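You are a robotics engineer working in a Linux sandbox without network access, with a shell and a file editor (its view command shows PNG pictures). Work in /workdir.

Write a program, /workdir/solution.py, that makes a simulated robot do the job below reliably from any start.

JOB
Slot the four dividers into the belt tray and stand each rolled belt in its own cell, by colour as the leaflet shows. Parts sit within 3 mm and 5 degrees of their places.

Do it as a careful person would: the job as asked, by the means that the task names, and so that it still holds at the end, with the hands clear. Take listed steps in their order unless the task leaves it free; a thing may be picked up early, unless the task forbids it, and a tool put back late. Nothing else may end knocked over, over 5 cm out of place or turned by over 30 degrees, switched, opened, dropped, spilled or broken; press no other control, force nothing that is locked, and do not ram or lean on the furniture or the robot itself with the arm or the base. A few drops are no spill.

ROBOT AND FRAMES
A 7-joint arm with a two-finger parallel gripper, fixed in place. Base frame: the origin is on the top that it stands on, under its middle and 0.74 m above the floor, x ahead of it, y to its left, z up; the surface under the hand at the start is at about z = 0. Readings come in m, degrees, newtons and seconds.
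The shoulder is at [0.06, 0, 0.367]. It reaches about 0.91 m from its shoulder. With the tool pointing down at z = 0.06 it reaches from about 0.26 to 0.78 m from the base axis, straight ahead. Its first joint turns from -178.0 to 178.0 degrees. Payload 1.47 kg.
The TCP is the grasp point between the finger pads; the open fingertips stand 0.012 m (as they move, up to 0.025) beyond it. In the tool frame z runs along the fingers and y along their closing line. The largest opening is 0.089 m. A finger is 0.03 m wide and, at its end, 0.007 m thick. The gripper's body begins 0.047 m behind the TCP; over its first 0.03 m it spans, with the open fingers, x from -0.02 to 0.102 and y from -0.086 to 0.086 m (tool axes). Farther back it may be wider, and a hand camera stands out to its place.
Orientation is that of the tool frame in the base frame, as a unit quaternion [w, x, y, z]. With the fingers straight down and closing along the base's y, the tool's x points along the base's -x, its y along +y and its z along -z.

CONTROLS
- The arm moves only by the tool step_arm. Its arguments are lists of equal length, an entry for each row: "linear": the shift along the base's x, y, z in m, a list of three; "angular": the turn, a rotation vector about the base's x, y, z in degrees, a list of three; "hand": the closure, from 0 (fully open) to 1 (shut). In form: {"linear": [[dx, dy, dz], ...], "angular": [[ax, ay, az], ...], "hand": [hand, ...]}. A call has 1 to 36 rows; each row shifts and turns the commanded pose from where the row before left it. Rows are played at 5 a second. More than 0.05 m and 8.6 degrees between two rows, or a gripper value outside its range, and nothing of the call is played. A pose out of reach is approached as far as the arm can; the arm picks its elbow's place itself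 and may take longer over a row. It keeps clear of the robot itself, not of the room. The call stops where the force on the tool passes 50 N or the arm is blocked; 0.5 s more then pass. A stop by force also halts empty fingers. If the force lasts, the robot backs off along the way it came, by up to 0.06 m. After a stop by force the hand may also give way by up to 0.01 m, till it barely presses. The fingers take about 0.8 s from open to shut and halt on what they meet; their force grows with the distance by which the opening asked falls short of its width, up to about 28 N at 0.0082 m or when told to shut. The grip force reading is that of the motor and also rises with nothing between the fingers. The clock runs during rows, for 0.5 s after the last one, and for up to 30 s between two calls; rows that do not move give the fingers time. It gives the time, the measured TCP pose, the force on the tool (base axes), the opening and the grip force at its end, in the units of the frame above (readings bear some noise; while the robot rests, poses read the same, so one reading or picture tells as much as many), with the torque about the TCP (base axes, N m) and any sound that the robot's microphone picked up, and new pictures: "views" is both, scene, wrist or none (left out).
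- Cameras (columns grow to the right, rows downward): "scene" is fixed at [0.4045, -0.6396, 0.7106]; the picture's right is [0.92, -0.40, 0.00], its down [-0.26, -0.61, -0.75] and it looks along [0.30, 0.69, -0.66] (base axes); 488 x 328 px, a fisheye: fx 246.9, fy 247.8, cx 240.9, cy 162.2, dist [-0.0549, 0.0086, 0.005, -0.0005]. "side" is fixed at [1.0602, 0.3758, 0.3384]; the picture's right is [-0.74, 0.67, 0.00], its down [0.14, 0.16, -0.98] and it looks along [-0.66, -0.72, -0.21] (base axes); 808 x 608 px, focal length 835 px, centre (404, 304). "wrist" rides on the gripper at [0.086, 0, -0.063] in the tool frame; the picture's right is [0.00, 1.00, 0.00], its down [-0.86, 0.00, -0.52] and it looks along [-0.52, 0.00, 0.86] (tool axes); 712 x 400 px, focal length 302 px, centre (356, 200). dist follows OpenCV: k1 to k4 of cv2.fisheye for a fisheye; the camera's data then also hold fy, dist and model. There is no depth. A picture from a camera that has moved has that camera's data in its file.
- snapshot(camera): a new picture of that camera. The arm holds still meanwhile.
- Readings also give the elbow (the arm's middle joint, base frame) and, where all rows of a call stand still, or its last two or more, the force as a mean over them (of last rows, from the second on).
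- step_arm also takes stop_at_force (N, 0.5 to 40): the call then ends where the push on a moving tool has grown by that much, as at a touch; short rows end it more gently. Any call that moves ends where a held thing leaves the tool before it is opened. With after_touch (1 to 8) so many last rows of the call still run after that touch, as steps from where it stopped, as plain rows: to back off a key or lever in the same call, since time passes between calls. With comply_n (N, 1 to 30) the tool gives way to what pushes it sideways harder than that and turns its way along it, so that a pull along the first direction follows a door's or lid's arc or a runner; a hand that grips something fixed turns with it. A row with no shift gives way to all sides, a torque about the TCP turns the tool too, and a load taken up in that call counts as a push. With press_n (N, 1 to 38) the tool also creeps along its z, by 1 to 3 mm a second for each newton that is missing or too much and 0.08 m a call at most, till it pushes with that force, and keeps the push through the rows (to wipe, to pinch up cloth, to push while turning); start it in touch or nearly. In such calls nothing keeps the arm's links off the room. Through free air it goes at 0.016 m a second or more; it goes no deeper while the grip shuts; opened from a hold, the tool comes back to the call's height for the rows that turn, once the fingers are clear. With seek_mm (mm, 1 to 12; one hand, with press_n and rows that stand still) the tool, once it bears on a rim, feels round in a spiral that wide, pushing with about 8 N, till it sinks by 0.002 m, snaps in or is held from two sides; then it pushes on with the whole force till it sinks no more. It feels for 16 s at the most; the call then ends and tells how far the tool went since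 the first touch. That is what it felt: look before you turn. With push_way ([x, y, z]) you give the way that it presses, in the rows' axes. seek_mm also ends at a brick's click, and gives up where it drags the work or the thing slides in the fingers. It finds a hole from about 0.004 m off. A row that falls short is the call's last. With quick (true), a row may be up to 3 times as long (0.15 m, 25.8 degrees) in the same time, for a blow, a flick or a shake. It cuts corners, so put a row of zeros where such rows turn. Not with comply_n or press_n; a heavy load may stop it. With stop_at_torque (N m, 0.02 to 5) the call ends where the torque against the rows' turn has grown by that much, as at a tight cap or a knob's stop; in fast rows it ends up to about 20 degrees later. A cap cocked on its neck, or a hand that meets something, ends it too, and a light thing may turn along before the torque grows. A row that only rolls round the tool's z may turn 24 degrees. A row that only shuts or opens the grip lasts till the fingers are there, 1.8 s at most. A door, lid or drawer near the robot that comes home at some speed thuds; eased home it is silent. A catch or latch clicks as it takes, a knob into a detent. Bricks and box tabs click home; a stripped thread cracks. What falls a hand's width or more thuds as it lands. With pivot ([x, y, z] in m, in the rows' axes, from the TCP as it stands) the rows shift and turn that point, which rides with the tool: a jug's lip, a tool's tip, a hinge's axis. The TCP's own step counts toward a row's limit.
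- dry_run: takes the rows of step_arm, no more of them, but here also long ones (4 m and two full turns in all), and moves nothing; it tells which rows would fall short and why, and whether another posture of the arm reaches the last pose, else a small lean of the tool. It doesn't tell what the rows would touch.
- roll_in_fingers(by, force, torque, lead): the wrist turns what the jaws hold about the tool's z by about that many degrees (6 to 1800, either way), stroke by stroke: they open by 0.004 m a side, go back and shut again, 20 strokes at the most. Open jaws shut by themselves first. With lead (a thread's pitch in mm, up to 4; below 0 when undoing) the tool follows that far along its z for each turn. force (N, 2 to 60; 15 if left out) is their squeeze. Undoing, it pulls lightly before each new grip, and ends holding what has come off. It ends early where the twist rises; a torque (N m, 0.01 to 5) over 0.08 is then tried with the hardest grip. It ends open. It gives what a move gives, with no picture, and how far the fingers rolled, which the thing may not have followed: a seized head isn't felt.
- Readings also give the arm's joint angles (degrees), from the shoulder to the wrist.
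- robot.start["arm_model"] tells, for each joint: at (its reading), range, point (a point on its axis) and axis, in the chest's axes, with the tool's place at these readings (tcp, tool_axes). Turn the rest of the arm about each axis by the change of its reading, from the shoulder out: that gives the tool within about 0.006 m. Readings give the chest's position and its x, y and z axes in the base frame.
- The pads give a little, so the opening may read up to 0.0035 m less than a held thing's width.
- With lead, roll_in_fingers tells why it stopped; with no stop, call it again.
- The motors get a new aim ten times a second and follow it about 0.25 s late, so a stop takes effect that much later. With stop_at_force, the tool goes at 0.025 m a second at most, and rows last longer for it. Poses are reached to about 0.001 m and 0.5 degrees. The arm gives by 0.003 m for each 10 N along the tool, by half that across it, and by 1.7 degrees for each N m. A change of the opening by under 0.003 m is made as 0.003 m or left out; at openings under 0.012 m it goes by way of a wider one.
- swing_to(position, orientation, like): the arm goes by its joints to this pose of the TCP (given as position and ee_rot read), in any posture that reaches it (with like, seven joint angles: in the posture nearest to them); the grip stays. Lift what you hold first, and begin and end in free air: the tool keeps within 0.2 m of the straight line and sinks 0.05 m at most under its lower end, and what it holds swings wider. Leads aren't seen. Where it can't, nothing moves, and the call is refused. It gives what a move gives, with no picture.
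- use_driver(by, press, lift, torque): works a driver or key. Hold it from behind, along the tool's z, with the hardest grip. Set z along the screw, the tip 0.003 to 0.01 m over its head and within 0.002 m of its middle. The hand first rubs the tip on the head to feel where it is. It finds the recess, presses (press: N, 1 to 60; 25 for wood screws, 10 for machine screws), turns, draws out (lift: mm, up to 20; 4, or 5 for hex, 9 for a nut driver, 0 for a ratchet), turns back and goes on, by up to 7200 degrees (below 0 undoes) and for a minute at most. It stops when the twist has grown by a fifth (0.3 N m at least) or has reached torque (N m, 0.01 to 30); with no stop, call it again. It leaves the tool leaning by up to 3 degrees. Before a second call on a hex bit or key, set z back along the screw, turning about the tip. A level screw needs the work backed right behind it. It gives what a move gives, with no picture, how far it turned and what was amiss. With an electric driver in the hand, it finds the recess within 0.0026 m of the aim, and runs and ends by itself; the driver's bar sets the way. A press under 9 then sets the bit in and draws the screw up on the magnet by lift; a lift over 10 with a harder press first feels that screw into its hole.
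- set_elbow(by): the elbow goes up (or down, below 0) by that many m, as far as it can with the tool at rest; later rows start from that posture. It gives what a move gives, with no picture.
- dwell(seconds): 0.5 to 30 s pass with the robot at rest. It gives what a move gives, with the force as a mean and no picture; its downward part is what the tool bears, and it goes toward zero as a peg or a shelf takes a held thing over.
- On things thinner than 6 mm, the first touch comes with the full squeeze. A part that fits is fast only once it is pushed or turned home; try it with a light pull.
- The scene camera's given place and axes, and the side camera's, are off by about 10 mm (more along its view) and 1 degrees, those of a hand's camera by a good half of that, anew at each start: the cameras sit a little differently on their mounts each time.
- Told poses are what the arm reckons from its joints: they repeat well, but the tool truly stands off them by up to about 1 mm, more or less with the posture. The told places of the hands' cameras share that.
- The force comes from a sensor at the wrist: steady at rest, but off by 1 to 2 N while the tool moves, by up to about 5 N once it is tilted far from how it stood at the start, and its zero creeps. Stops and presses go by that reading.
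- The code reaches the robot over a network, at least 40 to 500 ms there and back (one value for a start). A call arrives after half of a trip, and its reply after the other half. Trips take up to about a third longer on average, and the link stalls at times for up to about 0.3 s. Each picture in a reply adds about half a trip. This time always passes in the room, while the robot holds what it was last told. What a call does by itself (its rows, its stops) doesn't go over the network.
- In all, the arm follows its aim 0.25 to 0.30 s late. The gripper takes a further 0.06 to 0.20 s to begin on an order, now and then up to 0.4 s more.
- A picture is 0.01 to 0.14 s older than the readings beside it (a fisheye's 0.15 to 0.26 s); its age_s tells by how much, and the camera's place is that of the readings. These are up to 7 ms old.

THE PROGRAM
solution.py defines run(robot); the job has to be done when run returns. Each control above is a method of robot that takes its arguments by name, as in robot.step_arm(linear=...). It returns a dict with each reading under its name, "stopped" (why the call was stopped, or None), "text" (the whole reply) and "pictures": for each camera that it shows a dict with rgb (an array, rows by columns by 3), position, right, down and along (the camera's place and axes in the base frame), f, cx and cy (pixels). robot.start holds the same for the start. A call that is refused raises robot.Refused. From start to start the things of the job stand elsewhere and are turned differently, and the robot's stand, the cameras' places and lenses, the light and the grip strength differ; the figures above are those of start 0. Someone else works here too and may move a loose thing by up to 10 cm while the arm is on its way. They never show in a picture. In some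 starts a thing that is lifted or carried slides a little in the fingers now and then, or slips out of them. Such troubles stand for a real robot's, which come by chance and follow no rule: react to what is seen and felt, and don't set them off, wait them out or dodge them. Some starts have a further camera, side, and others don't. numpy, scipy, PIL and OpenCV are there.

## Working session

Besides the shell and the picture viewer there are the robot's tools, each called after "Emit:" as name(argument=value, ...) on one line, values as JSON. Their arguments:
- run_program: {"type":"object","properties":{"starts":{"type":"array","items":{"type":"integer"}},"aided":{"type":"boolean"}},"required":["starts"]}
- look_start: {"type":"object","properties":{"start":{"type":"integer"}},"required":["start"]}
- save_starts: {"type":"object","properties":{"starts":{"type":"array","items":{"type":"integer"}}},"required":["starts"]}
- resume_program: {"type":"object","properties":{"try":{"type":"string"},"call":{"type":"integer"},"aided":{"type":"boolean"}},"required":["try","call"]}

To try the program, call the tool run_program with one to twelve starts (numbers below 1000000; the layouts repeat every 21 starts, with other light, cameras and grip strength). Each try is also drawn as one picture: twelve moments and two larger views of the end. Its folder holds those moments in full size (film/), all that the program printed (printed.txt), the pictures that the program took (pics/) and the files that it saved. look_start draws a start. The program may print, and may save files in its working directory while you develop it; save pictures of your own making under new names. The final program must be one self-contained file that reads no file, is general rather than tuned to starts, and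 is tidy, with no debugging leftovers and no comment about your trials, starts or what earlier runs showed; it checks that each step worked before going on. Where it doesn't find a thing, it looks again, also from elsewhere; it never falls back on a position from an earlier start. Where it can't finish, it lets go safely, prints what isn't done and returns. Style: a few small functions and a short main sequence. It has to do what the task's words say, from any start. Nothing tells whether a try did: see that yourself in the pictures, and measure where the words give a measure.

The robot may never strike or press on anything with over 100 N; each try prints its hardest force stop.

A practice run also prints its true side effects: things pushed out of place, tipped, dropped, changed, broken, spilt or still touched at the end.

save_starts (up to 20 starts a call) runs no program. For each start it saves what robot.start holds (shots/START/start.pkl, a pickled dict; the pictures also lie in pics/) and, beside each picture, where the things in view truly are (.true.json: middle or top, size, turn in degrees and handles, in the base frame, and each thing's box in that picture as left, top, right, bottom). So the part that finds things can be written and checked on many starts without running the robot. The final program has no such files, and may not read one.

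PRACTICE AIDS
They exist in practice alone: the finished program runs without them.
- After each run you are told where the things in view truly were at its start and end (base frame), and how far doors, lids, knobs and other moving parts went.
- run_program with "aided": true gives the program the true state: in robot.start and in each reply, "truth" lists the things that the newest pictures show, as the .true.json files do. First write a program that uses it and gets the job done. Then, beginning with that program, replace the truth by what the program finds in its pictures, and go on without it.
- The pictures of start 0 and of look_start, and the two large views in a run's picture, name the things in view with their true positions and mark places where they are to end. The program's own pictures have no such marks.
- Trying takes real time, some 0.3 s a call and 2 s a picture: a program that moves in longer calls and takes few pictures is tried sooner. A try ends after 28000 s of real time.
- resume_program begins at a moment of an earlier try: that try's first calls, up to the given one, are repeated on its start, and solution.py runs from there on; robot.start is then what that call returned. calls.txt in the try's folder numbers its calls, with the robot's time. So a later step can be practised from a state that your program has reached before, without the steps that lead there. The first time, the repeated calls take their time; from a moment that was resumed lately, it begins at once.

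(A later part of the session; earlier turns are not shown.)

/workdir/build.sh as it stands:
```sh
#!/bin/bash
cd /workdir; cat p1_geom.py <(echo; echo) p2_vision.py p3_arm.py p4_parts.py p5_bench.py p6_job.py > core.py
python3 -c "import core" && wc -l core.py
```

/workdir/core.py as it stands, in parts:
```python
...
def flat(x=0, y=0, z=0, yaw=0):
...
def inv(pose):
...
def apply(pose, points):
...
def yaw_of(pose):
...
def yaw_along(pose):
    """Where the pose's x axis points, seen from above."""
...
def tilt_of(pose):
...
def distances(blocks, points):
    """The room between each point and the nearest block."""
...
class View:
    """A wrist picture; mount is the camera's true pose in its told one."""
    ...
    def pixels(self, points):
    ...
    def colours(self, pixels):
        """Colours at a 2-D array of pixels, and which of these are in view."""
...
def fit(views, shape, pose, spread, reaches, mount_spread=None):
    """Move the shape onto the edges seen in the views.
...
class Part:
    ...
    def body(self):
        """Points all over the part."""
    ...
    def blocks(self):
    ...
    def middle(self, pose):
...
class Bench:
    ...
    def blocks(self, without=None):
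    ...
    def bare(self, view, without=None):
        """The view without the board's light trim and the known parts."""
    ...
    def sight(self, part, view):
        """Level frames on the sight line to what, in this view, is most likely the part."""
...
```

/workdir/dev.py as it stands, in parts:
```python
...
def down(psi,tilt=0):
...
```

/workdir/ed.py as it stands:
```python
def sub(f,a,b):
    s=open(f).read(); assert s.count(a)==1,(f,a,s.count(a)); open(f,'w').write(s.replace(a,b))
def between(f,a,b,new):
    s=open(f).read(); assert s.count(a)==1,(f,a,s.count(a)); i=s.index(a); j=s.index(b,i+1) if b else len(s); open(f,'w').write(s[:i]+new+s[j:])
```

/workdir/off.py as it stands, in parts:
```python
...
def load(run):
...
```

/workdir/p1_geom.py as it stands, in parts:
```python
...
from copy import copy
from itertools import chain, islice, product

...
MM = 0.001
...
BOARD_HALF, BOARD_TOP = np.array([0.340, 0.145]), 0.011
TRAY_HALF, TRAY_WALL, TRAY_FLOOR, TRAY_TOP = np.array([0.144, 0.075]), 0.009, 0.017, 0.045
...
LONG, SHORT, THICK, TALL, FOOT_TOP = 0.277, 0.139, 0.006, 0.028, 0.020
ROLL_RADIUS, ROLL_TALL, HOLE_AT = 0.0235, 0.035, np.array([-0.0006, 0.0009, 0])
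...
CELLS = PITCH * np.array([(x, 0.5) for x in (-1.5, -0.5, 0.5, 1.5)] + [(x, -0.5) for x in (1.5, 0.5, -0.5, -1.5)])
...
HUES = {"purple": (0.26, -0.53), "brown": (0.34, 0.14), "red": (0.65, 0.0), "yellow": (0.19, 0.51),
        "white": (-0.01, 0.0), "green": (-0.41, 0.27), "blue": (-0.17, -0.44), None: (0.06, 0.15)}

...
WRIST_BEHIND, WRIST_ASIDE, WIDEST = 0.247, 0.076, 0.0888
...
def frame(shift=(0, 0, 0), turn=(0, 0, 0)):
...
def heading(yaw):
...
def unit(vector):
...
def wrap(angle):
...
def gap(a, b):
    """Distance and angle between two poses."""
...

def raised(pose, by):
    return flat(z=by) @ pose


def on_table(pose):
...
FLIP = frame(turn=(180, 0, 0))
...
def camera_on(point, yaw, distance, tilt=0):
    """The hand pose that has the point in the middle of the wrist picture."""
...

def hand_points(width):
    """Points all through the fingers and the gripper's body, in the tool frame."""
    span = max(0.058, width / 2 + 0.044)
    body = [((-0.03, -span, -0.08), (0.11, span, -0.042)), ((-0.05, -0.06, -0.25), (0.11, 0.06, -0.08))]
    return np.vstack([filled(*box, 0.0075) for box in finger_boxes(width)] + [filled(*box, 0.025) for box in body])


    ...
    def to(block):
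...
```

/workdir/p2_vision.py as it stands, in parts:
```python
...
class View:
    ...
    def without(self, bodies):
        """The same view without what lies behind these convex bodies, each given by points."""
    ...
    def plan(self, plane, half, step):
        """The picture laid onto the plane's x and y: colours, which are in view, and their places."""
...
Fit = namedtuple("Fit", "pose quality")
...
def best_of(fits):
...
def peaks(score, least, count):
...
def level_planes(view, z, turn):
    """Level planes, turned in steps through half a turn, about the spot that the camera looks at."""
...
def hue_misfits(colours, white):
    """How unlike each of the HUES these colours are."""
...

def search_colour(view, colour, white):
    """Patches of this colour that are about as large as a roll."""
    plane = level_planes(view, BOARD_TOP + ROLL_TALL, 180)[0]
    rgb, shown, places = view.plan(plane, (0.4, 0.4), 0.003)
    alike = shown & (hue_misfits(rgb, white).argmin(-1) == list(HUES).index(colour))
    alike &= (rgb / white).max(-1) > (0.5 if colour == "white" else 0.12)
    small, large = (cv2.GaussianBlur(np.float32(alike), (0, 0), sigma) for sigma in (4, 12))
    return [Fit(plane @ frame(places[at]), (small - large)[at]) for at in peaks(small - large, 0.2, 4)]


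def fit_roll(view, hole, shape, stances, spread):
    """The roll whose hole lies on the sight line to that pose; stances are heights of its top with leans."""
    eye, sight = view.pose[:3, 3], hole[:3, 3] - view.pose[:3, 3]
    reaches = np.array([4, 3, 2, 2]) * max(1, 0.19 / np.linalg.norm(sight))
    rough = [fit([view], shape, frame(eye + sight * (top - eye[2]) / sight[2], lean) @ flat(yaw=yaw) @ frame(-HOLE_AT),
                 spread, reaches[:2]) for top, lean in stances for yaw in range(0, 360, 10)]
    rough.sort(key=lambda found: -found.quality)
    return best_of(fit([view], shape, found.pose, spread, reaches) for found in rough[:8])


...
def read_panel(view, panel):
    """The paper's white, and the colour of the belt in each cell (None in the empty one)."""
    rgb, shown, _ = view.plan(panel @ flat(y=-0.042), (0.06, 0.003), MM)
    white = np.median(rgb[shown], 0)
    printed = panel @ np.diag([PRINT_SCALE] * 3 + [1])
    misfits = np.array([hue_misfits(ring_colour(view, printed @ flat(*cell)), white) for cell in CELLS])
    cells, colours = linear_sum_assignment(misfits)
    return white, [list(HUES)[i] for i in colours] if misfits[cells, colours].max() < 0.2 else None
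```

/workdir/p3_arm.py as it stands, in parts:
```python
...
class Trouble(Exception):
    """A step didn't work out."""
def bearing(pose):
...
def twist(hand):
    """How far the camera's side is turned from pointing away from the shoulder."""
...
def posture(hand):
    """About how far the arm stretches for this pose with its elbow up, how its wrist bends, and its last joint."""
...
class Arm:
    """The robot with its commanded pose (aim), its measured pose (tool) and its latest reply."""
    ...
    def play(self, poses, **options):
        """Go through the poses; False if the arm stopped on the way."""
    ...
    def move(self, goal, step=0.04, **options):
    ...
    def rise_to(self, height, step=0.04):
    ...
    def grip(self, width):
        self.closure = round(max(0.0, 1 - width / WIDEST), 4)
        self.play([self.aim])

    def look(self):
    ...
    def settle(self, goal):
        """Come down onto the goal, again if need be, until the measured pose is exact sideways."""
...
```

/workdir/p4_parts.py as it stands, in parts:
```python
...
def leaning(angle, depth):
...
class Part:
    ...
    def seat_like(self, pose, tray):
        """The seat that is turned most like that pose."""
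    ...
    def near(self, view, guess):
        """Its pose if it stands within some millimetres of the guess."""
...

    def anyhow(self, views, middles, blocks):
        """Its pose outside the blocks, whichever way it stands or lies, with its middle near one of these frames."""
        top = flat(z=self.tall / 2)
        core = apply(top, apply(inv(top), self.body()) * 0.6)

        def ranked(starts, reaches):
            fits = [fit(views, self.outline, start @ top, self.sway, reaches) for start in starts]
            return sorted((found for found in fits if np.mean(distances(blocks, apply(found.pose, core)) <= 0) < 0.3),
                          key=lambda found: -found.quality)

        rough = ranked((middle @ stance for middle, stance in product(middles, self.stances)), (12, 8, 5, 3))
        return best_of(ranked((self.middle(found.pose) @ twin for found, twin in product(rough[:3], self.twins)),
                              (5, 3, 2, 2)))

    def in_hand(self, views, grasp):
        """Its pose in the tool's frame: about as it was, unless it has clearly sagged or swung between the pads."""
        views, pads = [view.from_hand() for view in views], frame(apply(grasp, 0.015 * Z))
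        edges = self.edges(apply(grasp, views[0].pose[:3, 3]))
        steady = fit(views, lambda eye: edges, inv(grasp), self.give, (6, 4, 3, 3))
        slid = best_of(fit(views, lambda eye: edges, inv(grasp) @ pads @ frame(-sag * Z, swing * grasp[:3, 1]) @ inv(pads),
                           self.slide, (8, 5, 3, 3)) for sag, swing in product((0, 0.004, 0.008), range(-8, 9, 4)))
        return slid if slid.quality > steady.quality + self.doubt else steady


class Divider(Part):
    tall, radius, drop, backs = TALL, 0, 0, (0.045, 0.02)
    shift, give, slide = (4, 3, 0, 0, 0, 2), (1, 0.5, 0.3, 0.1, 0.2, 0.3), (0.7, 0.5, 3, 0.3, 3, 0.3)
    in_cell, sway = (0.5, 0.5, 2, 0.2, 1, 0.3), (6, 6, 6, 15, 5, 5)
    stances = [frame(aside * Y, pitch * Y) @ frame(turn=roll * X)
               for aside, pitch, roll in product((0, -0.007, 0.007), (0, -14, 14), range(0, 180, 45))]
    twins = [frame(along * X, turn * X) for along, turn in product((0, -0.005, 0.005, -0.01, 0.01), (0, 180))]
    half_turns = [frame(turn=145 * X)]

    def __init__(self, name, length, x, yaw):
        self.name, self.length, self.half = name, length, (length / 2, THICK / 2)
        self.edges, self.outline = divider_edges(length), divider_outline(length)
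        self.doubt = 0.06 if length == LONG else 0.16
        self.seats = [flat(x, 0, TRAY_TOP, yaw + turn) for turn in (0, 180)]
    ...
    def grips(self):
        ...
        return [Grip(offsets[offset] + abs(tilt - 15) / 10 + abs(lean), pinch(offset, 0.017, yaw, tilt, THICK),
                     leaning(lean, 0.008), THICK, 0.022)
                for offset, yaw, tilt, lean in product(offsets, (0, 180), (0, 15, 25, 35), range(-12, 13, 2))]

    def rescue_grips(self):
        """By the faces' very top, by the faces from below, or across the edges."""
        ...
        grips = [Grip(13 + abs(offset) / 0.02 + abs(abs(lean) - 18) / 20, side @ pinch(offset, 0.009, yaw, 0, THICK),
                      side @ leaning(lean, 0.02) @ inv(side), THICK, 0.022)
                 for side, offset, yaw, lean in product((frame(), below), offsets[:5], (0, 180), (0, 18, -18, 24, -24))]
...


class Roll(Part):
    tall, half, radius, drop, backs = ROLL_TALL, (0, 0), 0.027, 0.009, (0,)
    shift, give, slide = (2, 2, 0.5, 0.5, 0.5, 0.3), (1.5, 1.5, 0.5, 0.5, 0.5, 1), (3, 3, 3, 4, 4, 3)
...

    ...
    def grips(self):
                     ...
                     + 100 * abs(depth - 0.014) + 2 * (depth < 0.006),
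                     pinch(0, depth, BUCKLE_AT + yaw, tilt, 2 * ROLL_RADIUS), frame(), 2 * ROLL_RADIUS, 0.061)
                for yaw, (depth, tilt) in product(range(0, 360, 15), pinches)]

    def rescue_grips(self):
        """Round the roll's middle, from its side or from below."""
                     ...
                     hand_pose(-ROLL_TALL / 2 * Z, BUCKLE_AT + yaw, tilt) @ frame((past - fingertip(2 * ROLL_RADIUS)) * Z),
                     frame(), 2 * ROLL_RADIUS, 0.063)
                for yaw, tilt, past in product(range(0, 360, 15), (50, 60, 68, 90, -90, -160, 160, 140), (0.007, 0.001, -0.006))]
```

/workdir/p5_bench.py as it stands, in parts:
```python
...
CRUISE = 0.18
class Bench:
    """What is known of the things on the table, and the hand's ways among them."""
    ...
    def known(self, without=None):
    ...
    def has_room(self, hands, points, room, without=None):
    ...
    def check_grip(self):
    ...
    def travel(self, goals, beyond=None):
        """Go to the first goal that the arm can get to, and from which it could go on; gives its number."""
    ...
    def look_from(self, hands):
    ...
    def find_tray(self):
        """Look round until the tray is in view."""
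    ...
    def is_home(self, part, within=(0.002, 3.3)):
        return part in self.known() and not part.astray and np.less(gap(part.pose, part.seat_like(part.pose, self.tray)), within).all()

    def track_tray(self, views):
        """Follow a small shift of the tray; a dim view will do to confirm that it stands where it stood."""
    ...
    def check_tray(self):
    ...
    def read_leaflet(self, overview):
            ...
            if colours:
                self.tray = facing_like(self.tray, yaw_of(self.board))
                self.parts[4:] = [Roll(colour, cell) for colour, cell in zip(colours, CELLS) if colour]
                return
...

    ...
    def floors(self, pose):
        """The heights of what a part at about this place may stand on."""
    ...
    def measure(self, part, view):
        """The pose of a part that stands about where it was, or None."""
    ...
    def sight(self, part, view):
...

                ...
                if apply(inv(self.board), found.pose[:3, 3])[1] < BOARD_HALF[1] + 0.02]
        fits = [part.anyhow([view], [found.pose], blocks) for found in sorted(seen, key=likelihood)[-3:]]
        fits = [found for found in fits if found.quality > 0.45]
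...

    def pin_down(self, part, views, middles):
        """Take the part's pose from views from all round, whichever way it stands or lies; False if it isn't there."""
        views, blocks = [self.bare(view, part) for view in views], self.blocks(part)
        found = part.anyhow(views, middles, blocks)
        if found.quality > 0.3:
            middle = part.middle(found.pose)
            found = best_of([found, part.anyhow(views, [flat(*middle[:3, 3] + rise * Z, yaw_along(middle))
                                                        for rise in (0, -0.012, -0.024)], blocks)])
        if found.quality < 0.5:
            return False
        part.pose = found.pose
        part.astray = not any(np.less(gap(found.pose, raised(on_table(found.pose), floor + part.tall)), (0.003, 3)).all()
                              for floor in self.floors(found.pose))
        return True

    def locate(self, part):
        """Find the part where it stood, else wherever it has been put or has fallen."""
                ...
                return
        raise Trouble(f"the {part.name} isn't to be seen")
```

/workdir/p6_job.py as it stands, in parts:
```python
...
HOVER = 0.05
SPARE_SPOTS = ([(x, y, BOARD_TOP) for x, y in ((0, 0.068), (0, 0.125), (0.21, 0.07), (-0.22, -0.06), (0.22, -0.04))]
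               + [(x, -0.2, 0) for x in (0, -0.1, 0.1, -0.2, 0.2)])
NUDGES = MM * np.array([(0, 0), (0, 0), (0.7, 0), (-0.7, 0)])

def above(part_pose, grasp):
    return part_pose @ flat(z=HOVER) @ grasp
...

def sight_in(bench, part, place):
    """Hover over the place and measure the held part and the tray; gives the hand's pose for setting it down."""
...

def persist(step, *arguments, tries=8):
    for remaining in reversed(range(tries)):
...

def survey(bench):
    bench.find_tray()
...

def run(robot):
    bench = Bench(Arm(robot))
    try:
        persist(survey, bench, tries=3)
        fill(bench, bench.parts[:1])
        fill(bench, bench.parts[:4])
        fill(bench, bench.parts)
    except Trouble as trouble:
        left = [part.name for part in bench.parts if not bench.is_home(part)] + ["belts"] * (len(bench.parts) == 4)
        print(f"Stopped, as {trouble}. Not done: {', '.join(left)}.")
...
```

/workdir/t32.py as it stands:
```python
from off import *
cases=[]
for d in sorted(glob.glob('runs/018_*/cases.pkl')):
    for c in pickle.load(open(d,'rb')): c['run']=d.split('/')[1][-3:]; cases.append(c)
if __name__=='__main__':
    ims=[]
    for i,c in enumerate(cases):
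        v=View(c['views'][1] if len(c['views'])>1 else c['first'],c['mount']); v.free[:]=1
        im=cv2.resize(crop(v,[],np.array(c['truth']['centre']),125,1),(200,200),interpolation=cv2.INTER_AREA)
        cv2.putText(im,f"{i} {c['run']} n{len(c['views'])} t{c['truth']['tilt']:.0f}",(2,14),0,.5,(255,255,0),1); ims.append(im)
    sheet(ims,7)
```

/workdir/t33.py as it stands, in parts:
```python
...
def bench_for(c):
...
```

```bash
cd /workdir && cat > t36.py <<'EOF'
from t33 import *
import core
for i in map(int,sys.argv[1:]):
    c=cases[i]; b,p=bench_for(c); t=np.array(c['truth']['centre'])
    print(i,c['name'],c['truth'])
    views=[View(r,c['mount']) for r in [c['first']]+c['views']]
    m=b.sight(p,views[0]); views=[b.bare(v,p) for v in views]; blocks=b.blocks(p)
    top=flat(z=p.tall/2); core_=apply(top,apply(inv(top),p.body())*0.6)
    def show(fs,n=8):
        for f in sorted(fs,key=lambda f:-f.quality)[:n]:
            print('   q%.2f'%f.quality,((p.middle(f.pose)[:3,3]-t)*1000).round(1),'tilt %.0f yaw %.0f in %.2f'%(tilt_of(f.pose),yaw_along(f.pose),np.mean(distances(blocks,apply(f.pose,core_))<=0)))
    fs=[fit(views,p.outline,a@s@top,p.sway,(12,8,5,3)) for a,s in product(m,p.stances)]; print(' rough'); show(fs)
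    fs=sorted(fs,key=lambda f:-f.quality)[:3]
    gs=[fit(views,p.outline,p.middle(f.pose)@tw@top,p.sway,(5,3,2,2)) for f,tw in product(fs,p.twins)]; print(' fine'); show(gs)
EOF
OMP_NUM_THREADS=1 python3 t36.py 26 29 0 6
```

```text
26 yellow belt {'name': 'yellow belt roll', 'centre': [0.259, 0.207, 0.029], 'size': [0.051, 0.047, 0.035], 'yaw': 144.0, 'tilt': 180, 'foot_top_z': [0.011, 0.046]}
 rough
   q0.52 [ 0.8 -1.8 -0.6] tilt 1 yaw 107 in 0.00
   q0.49 [ 1.2 -2.3 -1.5] tilt 1 yaw 110 in 0.00
   q0.40 [ 1.6 -0.6  2.9] tilt 90 yaw 168 in 0.00
   q0.40 [ -0.5  -7.3 -11.6] tilt 96 yaw 107 in 0.42
   q0.40 [ -2.3  -5.6 -16.2] tilt 91 yaw 44 in 0.50
   q0.39 [ -3.4  -3.6 -12.3] tilt 90 yaw 23 in 0.42
   q0.39 [ 4.6  2.6 13.5] tilt 85 yaw 137 in 0.00
   q0.39 [0.3 0.8 4.4] tilt 90 yaw -161 in 0.00
 fine
   q0.81 [ 2.  -0.6 -0.5] tilt 180 yaw 143 in 0.33
   q0.81 [ 2.  -0.6 -0.5] tilt 180 yaw 143 in 0.33
   q0.69 [ 2.1 -0.6 -0.5] tilt 180 yaw 153 in 0.33
   q0.67 [ 2.1 -0.6 -0.5] tilt 180 yaw 157 in 0.33
   q0.66 [ 2.1 -0.7 -0.5] tilt 180 yaw 132 in 0.33
   q0.63 [ 2.1 -0.8 -0.5] tilt 179 yaw 125 in 0.33
   q0.63 [ 2.  -0.5 -0.5] tilt 180 yaw 168 in 0.33
   q0.60 [ 1.9 -0.6 -0.5] tilt 179 yaw 174 in 0.33
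29 blue belt {'name': 'blue belt roll', 'centre': [0.211, 0.635, 0.029], 'size': [0.051, 0.047, 0.035], 'yaw': 135.0, 'tilt': 180, 'foot_top_z': [0.011, 0.046]}
 rough
   q0.59 [ 1.4 -3.5 -0.7] tilt 3 yaw -121 in 0.00
   q0.48 [-0.2  3.2 -9.7] tilt 88 yaw -119 in 0.25
   q0.48 [ 1.8 -1.4  2.6] tilt 90 yaw -89 in 0.00
   q0.47 [ 0.9 -1.6  1.3] tilt 96 yaw 169 in 0.00
   q0.47 [ -0.3   2.7 -10.2] tilt 86 yaw -86 in 0.33
   q0.46 [ 1.4 -2.3  3.8] tilt 96 yaw 43 in 0.00
   q0.46 [ 0.1 -2.4  1.8] tilt 87 yaw -63 in 0.00
   q0.46 [ 1.5 -2.3  2.1] tilt 93 yaw -150 in 0.00
 fine
   q0.76 [ 1.8 -1.7 -0.8] tilt 179 yaw 135 in 0.33
   q0.64 [ 1.9 -1.7 -0.8] tilt 179 yaw 123 in 0.33
   q0.62 [ 1.6 -1.6 -1. ] tilt 179 yaw 154 in 0.33
   q0.61 [ 2.  -1.7 -0.6] tilt 179 yaw 106 in 0.33
   q0.59 [ 1.5 -1.6 -1.1] tilt 179 yaw 166 in 0.33
   q0.54 [ 0.9 -3.4 -1.3] tilt 2 yaw -177 in 0.00
   q0.54 [ 1.9 -1.7 -0.4] tilt 180 yaw 90 in 0.33
   q0.53 [ 0.9 -1.7 -1. ] tilt 176 yaw -178 in 0.33
0 long divider {'name': 'long divider', 'centre': [0.365, 0.368, 0.014], 'size': [0.277, 0.006, 0.028], 'yaw': -90.0, 'tilt': 90, 'foot_top_z': [0.011, 0.017]}
 rough
   q0.60 [ 0.1 -0.3  2.1] tilt 103 yaw 90 in 0.17
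   q0.60 [ 0.1 -0.3  2.1] tilt 103 yaw 90 in 0.17
   q0.60 [ 0.1 -0.3  2.1] tilt 103 yaw 90 in 0.17
   q0.60 [ 0.1 -0.3  2.2] tilt 103 yaw 90 in 0.17
   q0.59 [-0.2 -0.3  0.5] tilt 93 yaw 90 in 0.00
   q0.59 [-0.  -0.3  1. ] tilt 97 yaw 90 in 0.17
   q0.59 [-0.  -0.3  1. ] tilt 97 yaw 90 in 0.17
   q0.59 [-0.  -0.3  1. ] tilt 97 yaw 90 in 0.17
 fine
   q0.61 [ 0.2 -0.2  1.9] tilt 77 yaw 90 in 0.00
   q0.61 [ 0.2 -0.2  1.8] tilt 78 yaw 90 in 0.00
   q0.60 [ 0.2 -0.2  1.6] tilt 79 yaw 90 in 0.00
   q0.56 [ 0.1 -0.3  2.2] tilt 103 yaw 90 in 0.17
   q0.56 [ 0.1 -0.3  2.2] tilt 103 yaw 90 in 0.17
   q0.56 [ 0.1 -0.3  2.2] tilt 103 yaw 90 in 0.17
   q0.48 [ 0.3 -5.9  1.9] tilt 77 yaw 90 in 0.00
   q0.48 [ 0.3 -5.9  1.9] tilt 77 yaw 90 in 0.00
6 right short divider {'name': 'short divider', 'centre': [0.278, 0.579, 0.014], 'size': [0.139, 0.006, 0.028], 'yaw': 0.0, 'tilt': 90, 'foot_top_z': [0.011, 0.017]}
 rough
   q0.84 [ -28.1 -302.5   16.9] tilt 8 yaw 1 in 0.50
   q0.84 [ -27.6 -305.7    4.2] tilt 172 yaw 1 in 0.67
   q0.83 [ -28.1 -302.5   16.8] tilt 172 yaw 1 in 0.56
   q0.82 [ -27.5 -305.9    3.1] tilt 7 yaw 1 in 0.35
   q0.82 [ -18.4 -305.9    3.4] tilt 17 yaw 4 in 0.31
   q0.80 [ -25.3 -308.2    2.8] tilt 160 yaw 3 in 0.71
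   q0.79 [ -28.7 -298.3   33.3] tilt 9 yaw 0 in 0.00
   q0.79 [ -28.6 -298.9   30.9] tilt 9 yaw 1 in 0.00
 fine
   q0.87 [ -16.8 -305.4    5.3] tilt 172 yaw 1 in 0.67
   q0.85 [ -27.7 -305.3    5.7] tilt 8 yaw 1 in 0.44
   q0.85 [ -28.1 -302.4   17.1] tilt 8 yaw 1 in 0.52
   q0.85 [ -28.1 -302.5   17. ] tilt 8 yaw 1 in 0.50
   q0.85 [ -27.7 -305.3    5.8] tilt 8 yaw 1 in 0.44
   q0.85 [ -28.1 -302.5   17. ] tilt 8 yaw 1 in 0.50
   q0.85 [ -28.1 -302.4   17. ] tilt 8 yaw 1 in 0.50
   q0.84 [ -17.6 -302.5   16.8] tilt 172 yaw 1 in 0.56
```

```bash
cd /workdir && python3 - <<'EOF'
from ed import *
sub('p4_parts.py','core = apply(top, apply(inv(top), self.body()) * 0.6)','core = apply(inv(top), apply(top, self.body()) * 0.6)')
sub('p4_parts.py','''twins = [frame(along * X, turn * X) for along, turn in product((0, -0.005, 0.005, -0.01, 0.01), (0, 180))]''',
'''twins = [frame(along * X, (roll + turn) * X) for turn in (0, 180)
             for along, roll in ((0, 0), (0, -13), (0, 13), (-0.005, 0), (0.005, 0), (-0.01, 0), (0.01, 0))]''')
EOF
./build.sh; time OMP_NUM_THREADS=1 python3 t33.py
```

```text
1390 core.py
 0 long div px   1 | True q 0.72>0.72 err [-0.3 -0.3  0.6] tilt  92 true  90 astray 1 cpu 9+16
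 1 left sho px   5 | True q 0.60>0.61 err [-1.1 -0.   2.3] tilt   1 true   0 astray 0 cpu 5+9
 2 middle s px  53 | True q 0.64>0.64 err [ -1.  -51.8   3.1] tilt   0 true  17 astray 1 cpu 5+9
 3 right sh px  67 | True q 0.60>0.60 err [43.  27.6 13. ] tilt   1 true  90 astray 0 cpu 5+9
 4 left sho px   5 | True q 0.78>0.78 err [-0.3  0.2  0.7] tilt   0 true   0 astray 1 cpu 5+9
 5 middle s px   1 | True q 0.75>0.75 err [ 0.2 -0.1  0.1] tilt  88 true  90 astray 1 cpu 5+9
 6 right sh px 290 | True q 0.81>0.83 err [ -28.2 -306.2    9.8] tilt  21 true  90 astray 1 cpu 5+9
 7 long div px  13 | True q 0.81>0.81 err [-0.   0.4  0.2] tilt  16 true  17 astray 1 cpu 9+16
 8 left sho px   5 | True q 0.72>0.72 err [-0.3 -0.6  0.8] tilt   1 true   0 astray 1 cpu 5+9
9 middle short divider nothing
10 right sh px 173 | True q 0.84>0.84 err [151.5 -36.4 -31.3] tilt  66 true  90 astray 1 cpu 5+9
11 long div px   1 | True q 0.84>0.84 err [-0.2  0.6  0.2] tilt  16 true  17 astray 1 cpu 8+16
12 left sho px   1 | True q 0.78>0.78 err [-0.   0.3  0.8] tilt  90 true  90 astray 1 cpu 6+10
13 middle s px  48 | True q 0.76>0.76 err [-30.  -40.5  25.7] tilt  87 true  37 astray 1 cpu 5+9
14 right sh px   4 | True q 0.72>0.72 err [0.4 0.1 0.9] tilt  33 true  33 astray 1 cpu 5+9
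15 left sho px   6 | True q 0.61>0.61 err [0.5 0.5 1. ] tilt   0 true   0 astray 0 cpu 5+9
16 middle s px   1 | True q 0.74>0.74 err [1.2 0.2 0.4] tilt  88 true  90 astray 1 cpu 5+9
17 purple b px   4 | True q 0.73>0.73 err [ 2.4  1.  -0.7] tilt   0 true   0 astray 0 cpu 1+10
18 brown be px   6 | True q 0.74>0.74 err [ 1.  -1.9 -0.5] tilt   1 true   0 astray 0 cpu 4+10
19 red belt px   7 | True q 0.78>0.78 err [ 2.1 -0.3 -0.7] tilt   0 true   0 astray 0 cpu 1+10
20 yellow b px   3 | True q 0.76>0.76 err [ 2.2  0.1 -0.5] tilt   1 true   0 astray 0 cpu 1+11
21 white be px 405 | True q 0.51>0.61 err [-12.8 350.4  34.2] tilt 136 true   0 astray 1 cpu 3+9
22 blue bel px   3 | True q 0.77>0.77 err [-0.7  2.2  1. ] tilt  90 true  90 astray 1 cpu 1+9
23 purple b px   1 | True q 0.70>0.70 err [ 1.1 -1.   1.6] tilt  90 true  90 astray 1 cpu 1+9
24 brown belt nothing
25 red belt nothing
26 yellow b px   2 | True q 0.81>0.81 err [ 2.  -0.6 -0.5] tilt 180 true 180 astray 1 cpu 1+11
27 white belt nothing
28 green belt nothing
29 blue bel px   2 | True q 0.77>0.77 err [ 1.8 -1.7 -0.8] tilt 179 true 180 astray 1 cpu 1+10
real	3m14.602s
user	6m15.256s
sys	0m2.866s
```

```bash
cd /workdir && cat > t37.py <<'EOF'
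from t33 import *
F=pickle.load(open('found.pkl','rb'))
for i,pose in F.items():
    if pose is None: continue
    c=cases[i]; b,p=bench_for(c)
    views=[b.bare(View(r,c['mount']),p) for r in [c['first']]+c['views']]
    top=flat(z=p.tall/2); core_=apply(inv(top),apply(top,p.body())*0.6)
    out=[]
    for v in views:
        col,sh=v.colours(v.pixels(apply(pose,core_))[None]); col=col[sh]
        if len(col)<3: out.append('-'); continue
        s=col/b.white; h=-np.diff(s)/s.max(-1,keepdims=True)
        ref=HUES[p.colour] if isinstance(p,Roll) else (0.13,0.22)
        out.append('%s L%.2f %.2f'%(np.median(h,0),np.median(s.max(-1)),np.mean(np.linalg.norm(h-ref,axis=1)<0.12)))
    print(i,c['name'][:6],*out,sep=' | ')
EOF
python3 t37.py
```

```text
0 | long d | [0.09 0.18] L1.34 1.00 | [0.09 0.18] L1.46 0.98 | [0.09 0.18] L1.30 1.00 | [0.1  0.19] L1.35 0.97
1 | left s | [0.09 0.17] L1.09 1.00 | [0.12 0.21] L0.65 1.00 | [0.12 0.23] L0.63 1.00 | [0.1  0.21] L1.00 1.00
2 | middle | [0.09 0.17] L1.28 1.00 | [0.1  0.21] L0.85 1.00 | [0.14 0.24] L0.52 1.00 | [0.13 0.23] L0.66 1.00
3 | right  | [0.13 0.22] L0.74 1.00 | [0.14 0.23] L0.79 1.00 | [0.13 0.22] L0.66 1.00 | [0.09 0.19] L1.06 1.00
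4 | left s | [0.08 0.19] L1.08 1.00 | [0.08 0.2 ] L1.17 1.00 | [0.13 0.22] L0.78 1.00 | [0.08 0.17] L1.36 1.00
5 | middle | [0.07 0.16] L1.28 0.97 | [0.08 0.18] L1.24 1.00 | [0.07 0.17] L1.23 1.00 | [0.08 0.18] L1.17 1.00
6 | right  | [0.23 0.09] L0.60 0.00 | - | - | -
7 | long d | [0.09 0.2 ] L0.96 0.98 | [0.1  0.21] L0.89 1.00 | [0.1 0.2] L0.86 0.98 | [0.09 0.17] L1.07 0.69
8 | left s | [0.08 0.18] L1.11 1.00 | [0.1 0.2] L1.02 0.98 | [0.12 0.22] L0.84 1.00 | [0.14 0.25] L0.71 1.00
10 | right  | [0.06 0.15] L1.33 0.92 | [0.06 0.16] L1.24 0.83 | - | [0.06 0.17] L1.25 0.98
11 | long d | [0.1  0.21] L0.91 0.96 | [0.1  0.22] L0.80 0.99 | [0.11 0.22] L0.82 0.99 | [0.1  0.18] L0.46 0.85
12 | left s | [0.08 0.17] L1.19 1.00 | [0.09 0.18] L1.20 1.00 | [0.09 0.17] L1.24 1.00 | [0.09 0.18] L1.15 1.00
13 | middle | [0.08 0.16] L1.26 1.00 | [0.1 0.2] L1.15 1.00 | [0.09 0.18] L1.11 1.00 | [0.09 0.19] L1.23 1.00
14 | right  | [0.08 0.17] L1.14 1.00 | [0.09 0.18] L1.15 1.00 | [0.09 0.19] L1.09 1.00 | [0.09 0.19] L1.15 1.00
15 | left s | [0.09 0.18] L0.65 0.81 | [0.14 0.25] L0.41 0.75 | [0.11 0.22] L0.56 1.00 | [0.08 0.19] L0.96 1.00
16 | middle | [0.08 0.17] L1.02 1.00 | [0.08 0.18] L1.06 1.00 | [0.08 0.17] L0.99 1.00 | [0.08 0.18] L1.02 1.00
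17 | purple | [ 0.25 -0.57] L1.01 1.00 | [ 0.24 -0.56] L1.02 0.92 | [ 0.24 -0.56] L0.97 0.67 | [ 0.25 -0.59] L1.01 0.94
18 | brown  | [0.33 0.14] L0.67 1.00 | [0.37 0.19] L0.40 0.88 | [0.27 0.09] L0.65 0.67 | [0.35 0.16] L0.65 0.81
19 | red be | [ 0.68 -0.  ] L0.90 1.00 | [ 0.66 -0.  ] L1.02 0.94 | [ 0.61 -0.01] L1.06 0.81 | [ 0.65 -0.02] L1.02 0.75
20 | yellow | [0.17 0.55] L1.18 1.00 | [0.17 0.56] L1.24 0.92 | [0.17 0.54] L1.30 0.81 | [0.18 0.58] L1.11 0.81
21 | white  | [-0.07 -0.1 ] L0.60 0.72 | - | - | -
22 | blue b | [-0.18 -0.48] L1.03 1.00 | [-0.2  -0.51] L0.74 0.92 | [-0.18 -0.46] L0.80 1.00 | [-0.16 -0.45] L0.90 0.75
23 | purple | [ 0.29 -0.58] L0.76 0.97 | [ 0.28 -0.58] L0.90 1.00 | [ 0.31 -0.59] L0.69 0.68 | [ 0.29 -0.56] L0.74 0.83
26 | yellow | [0.18 0.52] L1.17 1.00 | [0.19 0.57] L1.12 0.97 | [0.21 0.56] L0.99 0.69 | [0.2 0.6] L0.98 0.89
29 | blue b | [-0.15 -0.44] L0.87 0.94 | [-0.2 -0.5] L0.63 0.89 | [-0.16 -0.45] L0.76 0.86 | [-0.18 -0.47] L0.86 0.83
```

```bash
cd /workdir && python3 - <<'EOF'
import json,glob,numpy as np
from core import *
for s in range(21):
    T={}
    for f in glob.glob(f'shots/{s}/pics/*.true.json'):
        d=json.load(open(f)); d=d if isinstance(d,list) else d.get('things',d)
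        for t in d: T[t['name']]=t
    if 'belt tray' not in T or not any('leaflet' in n for n in T): print(s,list(T)); continue
    tr=flat(*T['belt tray']['centre'][:2],0,T['belt tray']['yaw']); lf=[t for n,t in T.items() if 'leaflet' in n][0]
    if apply(inv(tr),lf['centre'])[1]<0: tr=tr@flat(yaw=180)
    print(s,np.round(tr[:2,3],2),round(yaw_of(tr)),[tuple((apply(inv(tr),t['centre'])[:2]*1000).astype(int).tolist()) for n,t in T.items() if 'roll' in n],[n for n in T if not any(k in n for k in('roll','divider','tray','leaflet','board'))])
EOF
```

```text
0 ['long divider', 'short divider', 'purple belt roll', 'brown belt roll', 'red belt roll', 'yellow belt roll', 'blue belt roll', 'green belt roll', 'white belt roll', 'leaflet']
1 [0.26 0.37] -90 [(211, 26), (-284, -46), (215, 118), (239, -57), (-199, -83), (300, 11), (285, 122)] []
2 ['long divider', 'short divider', 'purple belt roll', 'brown belt roll', 'red belt roll', 'yellow belt roll', 'blue belt roll', 'green belt roll', 'white belt roll', 'belt tray', 'belt board']
3 ['long divider', 'short divider', 'purple belt roll', 'brown belt roll', 'red belt roll', 'yellow belt roll', 'blue belt roll', 'green belt roll', 'white belt roll', 'leaflet']
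4 [0.26 0.42] -90 [(204, 50), (-309, -54), (183, 134), (239, -57), (-196, -118), (291, 32), (285, 122)] []
5 [0.26 0.42] -90 [(219, 26), (-293, -59), (209, 140), (239, -57), (-208, -100), (306, 19), (310, 112)] []
6 ['long divider', 'short divider', 'purple belt roll', 'brown belt roll', 'red belt roll', 'yellow belt roll', 'blue belt roll', 'green belt roll', 'white belt roll', 'belt tray', 'belt board']
7 [0.26 0.32] -90 [(205, 32), (-303, -70), (200, 122), (239, -57), (-196, -85), (290, 21), (285, 122)] []
8 ['long divider', 'short divider', 'purple belt roll', 'brown belt roll', 'red belt roll', 'yellow belt roll', 'blue belt roll', 'green belt roll', 'white belt roll', 'belt tray']
9 ['long divider', 'short divider', 'purple belt roll', 'brown belt roll', 'red belt roll', 'yellow belt roll', 'blue belt roll', 'green belt roll', 'white belt roll', 'belt tray', 'belt board']
10 [0.26 0.42] -90 [(205, 32), (-284, -46), (200, 122), (239, -57), (-203, -74), (298, 46), (305, 133)] []
11 [ 0.42 -0.26] 180 [(205, 33), (-312, -47), (199, 123), (239, -56), (-198, -52), (291, 33), (306, 148)] []
12 ['long divider', 'short divider', 'purple belt roll', 'brown belt roll', 'red belt roll', 'yellow belt roll', 'blue belt roll', 'green belt roll', 'white belt roll', 'belt tray', 'belt board']
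13 ['long divider', 'short divider', 'purple belt roll', 'brown belt roll', 'red belt roll', 'yellow belt roll', 'blue belt roll', 'green belt roll', 'white belt roll', 'belt tray', 'belt board']
14 [0.26 0.37] -90 [(205, 32), (-284, -46), (200, 123), (239, -57), (-205, -79), (291, 32), (275, 156)] []
15 [0.26 0.42] -90 [(205, 32), (-274, -65), (187, 113), (239, -57), (-196, -106), (291, 32), (314, 132)] []
16 [0.26 0.42] -90 [(205, 32), (-293, -103), (200, 122), (239, -57), (-199, -51), (317, 0), (285, 122)] []
17 [0.26 0.37] -90 [(188, 33), (-306, -86), (220, 126), (239, -57), (-190, -44), (259, 21), (314, 132)] []
18 [ 0.42 -0.26] 180 [(205, 33), (-300, -120), (199, 123), (239, -56), (-207, -69), (297, 67), (298, 159)] []
19 [0.26 0.37] -90 [(205, 32), (-297, -89), (200, 123), (239, -57), (-199, -51), (303, 17), (285, 122)] []
20 [0.26 0.42] -90 [(205, 32), (-280, -79), (200, 122), (187, -42), (-203, -91), (291, 32), (314, 124)] []
```

```bash
cd /workdir && python3 - <<'EOF'
from ed import *
between('p2_vision.py','def search_colour(','def fit_roll(','''def coloured(rgb, colour, white):
    """Which of these pixels are most like that one of the HUES, and light enough to tell."""
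    alike = hue_misfits(rgb, white).argmin(-1) == list(HUES).index(colour)
    return alike & ((rgb / white).max(-1) > (0.7 if colour == "white" else 0.12))


def search_colour(view, colour, white):
    """Patches of this colour that are about as large as a roll."""
    plane = level_planes(view, BOARD_TOP + ROLL_TALL, 180)[0]
    rgb, shown, places = view.plan(plane, (0.4, 0.4), 0.003)
    alike = np.float32(shown & coloured(rgb, colour, white))
    score = cv2.GaussianBlur(alike, (0, 0), 4) - cv2.GaussianBlur(alike, (0, 0), 12)
    return [Fit(plane @ frame(places[at]), score[at]) for at in peaks(score, 0.2, 4)]


''')
sub('p1_geom.py','"blue": (-0.17, -0.44), None: (0.06, 0.15)}','"blue": (-0.17, -0.44), "buff": (0.06, 0.15)}')
sub('p2_vision.py','the colour of the belt in each cell (None in the empty one)','the colour in each cell (buff in the empty one)')
sub('p5_bench.py','for colour, cell in zip(colours, CELLS) if colour]','for colour, cell in zip(colours, CELLS) if colour != "buff"]')
between('p4_parts.py','    def anyhow(','    def in_hand(','''    def anyhow(self, views, middles, blocks, white):
        """Its pose outside the blocks, whichever way it stands or lies, with its middle near one of these frames."""
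        top = flat(z=self.tall / 2)
        core = apply(inv(top), 0.6 * apply(top, self.body()))

        def plausible(found):
            points = apply(found.pose, core)
            rgb = np.vstack([rgb[shown] for rgb, shown in (view.colours(view.pixels(points[None])) for view in views)])
            return (np.mean(distances(blocks, points) <= 0) < 0.3
                    and coloured(rgb, self.colour, white).sum() > 0.55 * len(rgb))

        def ranked(starts, reaches):
            fits = (fit(views, self.outline, start @ top, self.sway, reaches) for start in starts)
            return sorted(filter(plausible, fits), key=lambda found: -found.quality)

        rough = ranked((middle @ stance for middle, stance in product(middles, self.stances)), (12, 8, 5, 3))
        twins = (self.middle(found.pose) @ twin for found, twin in product(rough[:3], self.twins))
        return best_of(ranked(twins, (5, 3, 2, 2)))

''')
sub('p4_parts.py','tall, radius, drop, backs = TALL, 0, 0, (0.045, 0.02)','colour, tall, radius, opening, drop, backs = "buff", TALL, 0, 0.022, 0, (0.045, 0.02)')
sub('p4_parts.py','tall, half, radius, drop, backs = ROLL_TALL, (0, 0), 0.027, 0.009, (0,)','tall, half, radius, opening, drop, backs = ROLL_TALL, (0, 0), 0.027, 0.061, 0.009, (0,)')
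sub('p4_parts.py','leaning(lean, 0.008), THICK, 0.022)','leaning(lean, 0.008), THICK, self.opening)')
sub('p4_parts.py','@ inv(side), THICK, 0.022)','@ inv(side), THICK, self.opening)')
sub('p4_parts.py','2 * ROLL_RADIUS, 0.061)','2 * ROLL_RADIUS, self.opening)')
sub('p4_parts.py','2 * ROLL_RADIUS, 0.063)','2 * ROLL_RADIUS, self.opening)')
sub('p5_bench.py','[found.pose], blocks) for found','[found.pose], blocks, self.white) for found')
between('p5_bench.py','    def pin_down(','    def locate(','''    def pin_down(self, part, views, middles):
        """Take the part's pose from views from all round, whichever way it stands or lies; False if it isn't there."""
        views, blocks = [self.bare(view, part) for view in views], self.blocks(part)
        found = part.anyhow(views, middles, blocks, self.white)
        if found.quality > 0.3:
            middle = part.middle(found.pose)
            lower = [flat(*middle[:3, 3] - depth * Z, yaw_along(middle)) for depth in (0, 0.012, 0.024)]
            found = best_of([found, part.anyhow(views, lower, blocks, self.white)])
        if found.quality > 0.5:
            self.note(part, found.pose)
        return found.quality > 0.5

''')
sub('p5_bench.py','''        raise Trouble(f"the {part.name} isn't to be seen")
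''','''        part.astray = True
        raise Trouble(f"the {part.name} isn't to be seen")

    def note(self, part, pose, within=(0.003, 3)):
        """Take this for the part's pose; without one, look for the part."""
        if pose is None:
            return self.locate(part)
        upright = [raised(on_table(pose), floor + part.tall) for floor in self.floors(pose)]
        part.pose, part.astray = pose, not any(close(pose, other, within) for other in upright)
''')
sub('p1_geom.py','''def raised(pose, by):''','''def close(a, b, within):
    return np.less(gap(a, b), within).all()


def raised(pose, by):''')
sub('p5_bench.py','''        return part in self.known() and not part.astray and np.less(gap(part.pose, part.seat_like(part.pose, self.tray)), within).all()''',
'''        return (part in self.known() and not part.astray
                and close(part.pose, part.seat_like(part.pose, self.tray), within))''')
sub('p3_arm.py','''        self.closure = round(max(0.0, 1 - width / WIDEST), 4)
        self.play([self.aim])''','''        last, self.closure = self.closure, round(max(0.0, 1 - width / WIDEST), 4)
        if self.closure != last:
            self.play([self.aim])''')

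between('p6_job.py','def above(','def sight_in(','''def above(hand):
    """The hand drawn back as nearly upward as it can be with a part between its fingers."""
    return frame(HOVER * unit(Z - hand[2, 1] * hand[:3, 1])) @ hand


def spare_places(bench, part, turns=(frame(),)):
    """Free places on the table where the part can be put down, turned like this and then any way round."""
    places, body = [], part.body()
    for (x, y, floor), yaw, turn in product(SPARE_SPOTS, range(0, 360, 90), turns):
        spot, turned = bench.board @ flat(x, y, floor, yaw), apply(turn, body)
        if bench.has_room([raised(spot, 0.0085)], turned * (1, 1, 0), 0.008, part):
            places.append(raised(spot, -turned[:, 2].min()) @ turn)
    return places


def works(bench, part, pose, grip):
    """Whether the hand can come and go with this grip where the part has that pose."""
    hands = pose @ grip.hand, above(pose @ grip.hand)
    return (tilt_of(hands[0] @ FLIP) < 76 and all(map(in_reach, hands))
            and all(bench.has_room(hands, hand_points(width), MM, part) for width in (grip.width, grip.opening)))


def destinations(bench, part):
    """Lists of places for the part, the best first: seated, upright, to be taken up from its top, or just turned."""
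    yield [raised(bench.tray @ seat, part.drop) for seat in part.seats]
    yield spare_places(bench, part)
    if part.astray:
        turned = spare_places(bench, part, part.half_turns)
        righting = [grip for grip in part.rescue_grips() if tilt_of(grip.hand @ FLIP) < 70]
        yield [place for place in [bench.tray @ ledge for ledge in part.ledges] + turned
               if any(works(bench, part, place @ grip.lean, grip) for grip in righting)]
        yield turned


def plans(bench, part):
    """Some unlike grips, each with the place that it takes the part to."""
    def cost(grip):
        hand = part.pose @ grip.lean @ grip.hand
        return grip.cost + 60 * max(0, 0.17 - posture(hand)[0]) + max(0, tilt_of(hand @ FLIP) - 40) / 30

    grips = part.grips() + (part.rescue_grips() if part.astray else [])
    grips = sorted((grip for grip in grips if works(bench, part, part.pose @ grip.lean, grip)), key=cost)
    found = []
    for places in destinations(bench, part):
        most = len(found) + 4
        for grip in grips:
            if len(found) < most and all(gap(grip.lean @ grip.hand, other.lean @ other.hand)[1] > 14 for other, _ in found):
                handiest = sorted(places, key=lambda place: abs(twist(place @ grip.hand)))
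                found += islice(((grip, place) for place in handiest if works(bench, part, place, grip)), 1)
        if len(found) > 1:
            break
    return found


def pick_up(bench, part):
    """Take the part and lift it; gives where it is to go."""
    arm, options = bench.arm, plans(bench, part)
    options = options[part.misses % max(1, len(options)):]
    hands = [part.pose @ grip.lean @ grip.hand for grip, _ in options]
    grip, place = options[bench.travel([above(hand) for hand in hands], hands)]
    arm.grip(grip.opening)
    if not part.astray:
        found = part.near(arm.look(), part.pose)
        if found.quality < 0.45:
            raise Trouble(f"the {part.name} has moved")
        part.pose = found.pose
    hand = part.pose @ grip.lean @ grip.hand
    arm.move(above(hand))
    reached = arm.move(hand, 0.005, stop_at_force=6) or close(arm.tool, hand, (0.0025, 2))
    if reached:
        arm.grip(0)
    if not reached or not -0.004 < arm.width - grip.width < 0.008:
        arm.grip(grip.opening)
        arm.move(above(hand))
        part.misses += 1
        raise Trouble(f"the fingers missed the {part.name}")
    bench.held, bench.grip, bench.grasp = part, grip, grip.hand
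    arm.move(raised(hand, HOVER), 0.01)
    bench.check_grip()
    return place


''')
between('p6_job.py','def sight_in(','def persist(','''def sight_in(bench, part, seat):
    """Hover over the seat and measure the held part and the tray; gives the hand's pose for setting it down."""
    arm = bench.arm
    for _ in range(2):
        views, hand = [], bench.tray @ seat @ bench.grasp
        for back in part.backs:
            hover = frame(HOVER * Z - back * heading(yaw_of(hand @ FLIP))) @ hand
            if close(arm.aim, hover, (0.05, 15)):
                arm.move(hover, 0.02)
            else:
                bench.travel([hover])
            views.append(arm.look())
        bench.check_grip()
        found = part.in_hand(views, bench.grasp)
        if found.quality > 0.4:
            bench.grasp = inv(found.pose)
            if bench.track_tray([view.without([apply(view.tool @ found.pose, part.body())]) for view in views]):
                return bench.tray @ seat @ bench.grasp
    raise Trouble(f"the {part.name} and the tray aren't to be seen together")


def slot_in(bench, divider, seat):
    """Lower the divider into its grooves, feeling for them, and press it home."""
    arm = bench.arm
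    for nudge in NUDGES:
        goal = sight_in(bench, divider, seat) @ inv(bench.grasp) @ flat(*nudge) @ bench.grasp
        arm.settle(raised(goal, TALL + 0.008))
        goal = frame(arm.aim[:3, 3] - raised(goal, TALL + 0.008)[:3, 3]) @ goal
        if arm.move(raised(goal, TALL - 0.004), 0.0015, stop_at_force=3):
            arm.move(raised(goal, -0.003), 0.002, stop_at_force=8)
            if arm.tool[2, 3] < goal[2, 3] + 0.007:
                return
        arm.rise_to(goal[2, 3] + HOVER, 0.01)
    raise Trouble(f"the {divider.name} doesn't go in")


def stand_in(bench, roll, seat):
    """Lower the roll into its cell until the fingertips are just over the rim."""
    arm = bench.arm
    for _ in range(3):
        goal = sight_in(bench, roll, seat @ flat(yaw=-roll.release_turn))
        goal = raised(goal, max(-MM, TRAY_TOP + MM - apply(goal, hand_points(bench.grip.width))[:, 2].min()))
        arm.move(raised(goal, 0.035))
        if arm.move(raised(goal, 0.008), 0.005, stop_at_force=4):
            arm.move(goal, 0.002, stop_at_force=4)
        if arm.tool[2, 3] < goal[2, 3] + 0.006:
            return
        arm.rise_to(goal[2, 3] + HOVER, 0.01)
    raise Trouble(f"the {roll.name} doesn't go down")


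def let_go(bench):
    arm, part = bench.arm, bench.held
    bench.check_grip()
    arm.grip(bench.grip.opening)
    bench.held = None
    bench.note(part, arm.tool @ inv(bench.grasp), (0.015, 10))
    arm.move(above(arm.aim), 0.015)


def put_down(bench, places):
    """Lower what is held until it touches: at one of the places if the hand gets there, else where it is."""
    arm, part = bench.arm, bench.held
    hands = [place @ bench.grasp for place in places]
    try:
        bench.travel([raised(hand, HOVER) for hand in hands], hands)
    except Trouble:
        if not bench.held:
            raise
    lowest = apply(arm.aim @ inv(bench.grasp), part.body())[:, 2].min()
    arm.move(raised(arm.aim, -lowest - 0.006), 0.003, stop_at_force=6)
    let_go(bench)


def seat_held(bench, part, seat):
    """Put the held part into its seat and see how it stands; if it doesn't go in, put it aside."""
    try:
        (slot_in if isinstance(part, Divider) else stand_in)(bench, part, seat)
    except Trouble:
        if bench.held:
            put_down(bench, [place for place in spare_places(bench, part) if works(bench, part, place, bench.grip)])
        bench.check_tray()
        raise
    let_go(bench)
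    view = bench.arm.look()
    bench.track_tray([view])
    bench.note(part, bench.measure(part, view))


def put_home(bench, part):
    """Take the part to its seat, or a step on its way there."""
    bench.arm.grip(part.opening)
    astray = part.astray
    bench.locate(part)
    if astray and bench.is_home(part):
        return
    place = pick_up(bench, part)
    if close(place, part.seat_like(place, bench.tray), (0.015, 1)):
        seat_held(bench, part, part.seat_like(place, bench.tray))
    else:
        put_down(bench, [place])
    if not bench.is_home(part, (0.003, 6)):
        raise Trouble(f"the {part.name} isn't in its place yet")


def inspect(bench, parts):
    """Measure the tray and these parts in it from two sides."""
    spot = apply(bench.tray, TRAY_TOP * Z)
    facing = yaw_of(bench.tray) + 45 + 90 * round(wrap(bearing(bench.tray) - yaw_of(bench.tray) - 90) / 90)
    views = [bench.look_from(camera_on(spot, facing + turn, far, tilt) for far in (0.22, 0.28) for tilt in (20, 0, 31))
             for turn in (0, 90)]
    if not bench.track_tray(views):
        bench.find_tray()
        raise Trouble("the tray has moved")
    for part in parts:
        if bench.is_home(part, (0.006, 12)):
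            shape = roll_top_edges if isinstance(part, Roll) else part.edges
            found = fit(views, shape, part.pose, part.in_cell, (6, 4, 3, 2, 2))
            bench.note(part, found.pose if found.quality > 0.4 else None)


''')
sub('p6_job.py','''        seat_held(bench, part, part.seat_like(place, bench.tray))''','''        seat_held(bench, part, inv(bench.tray) @ part.seat_like(place, bench.tray))''')
between('p6_job.py','def persist(','def survey(','''def persist(step, *arguments, tries):
    """Try the step until it works; False if it never does."""
    for _ in range(tries):
        try:
            step(*arguments)
            return True
        except Trouble as trouble:
            print(f"Going on, as {trouble}.")
    return False


def fill(bench, parts):
    """Put these parts home, again if need be; True once they are seen to sit right."""
    for _ in range(4):
        for part in parts:
            if not bench.is_home(part):
                persist(put_home, bench, part, tries=6)
        if persist(inspect, bench, parts, tries=3) and all(map(bench.is_home, parts)):
            return True
    return False


''')
between('p6_job.py','def run(robot):',None,'''def run(robot):
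    bench = Bench(Arm(robot))
    if not persist(survey, bench, tries=3):
        print("Not done: nothing is placed, as the tray and its leaflet weren't made out.")
    elif not all(fill(bench, bench.parts[:count]) for count in (1, 4, len(bench.parts))):
        left = [part.name for part in bench.parts if not bench.is_home(part)]
        print(f"Not done: {', '.join(left) or 'the last check'}.")
    bench.arm.rise_to(CRUISE)
''')
sub('p1_geom.py','''def hand_points(width):''','''@cache
def hand_points(width):''')
sub('p1_geom.py','from itertools','from functools import cache\nfrom itertools')
EOF
python3 --version; ./build.sh
```

```text
Python 3.13.15
1449 core.py
```

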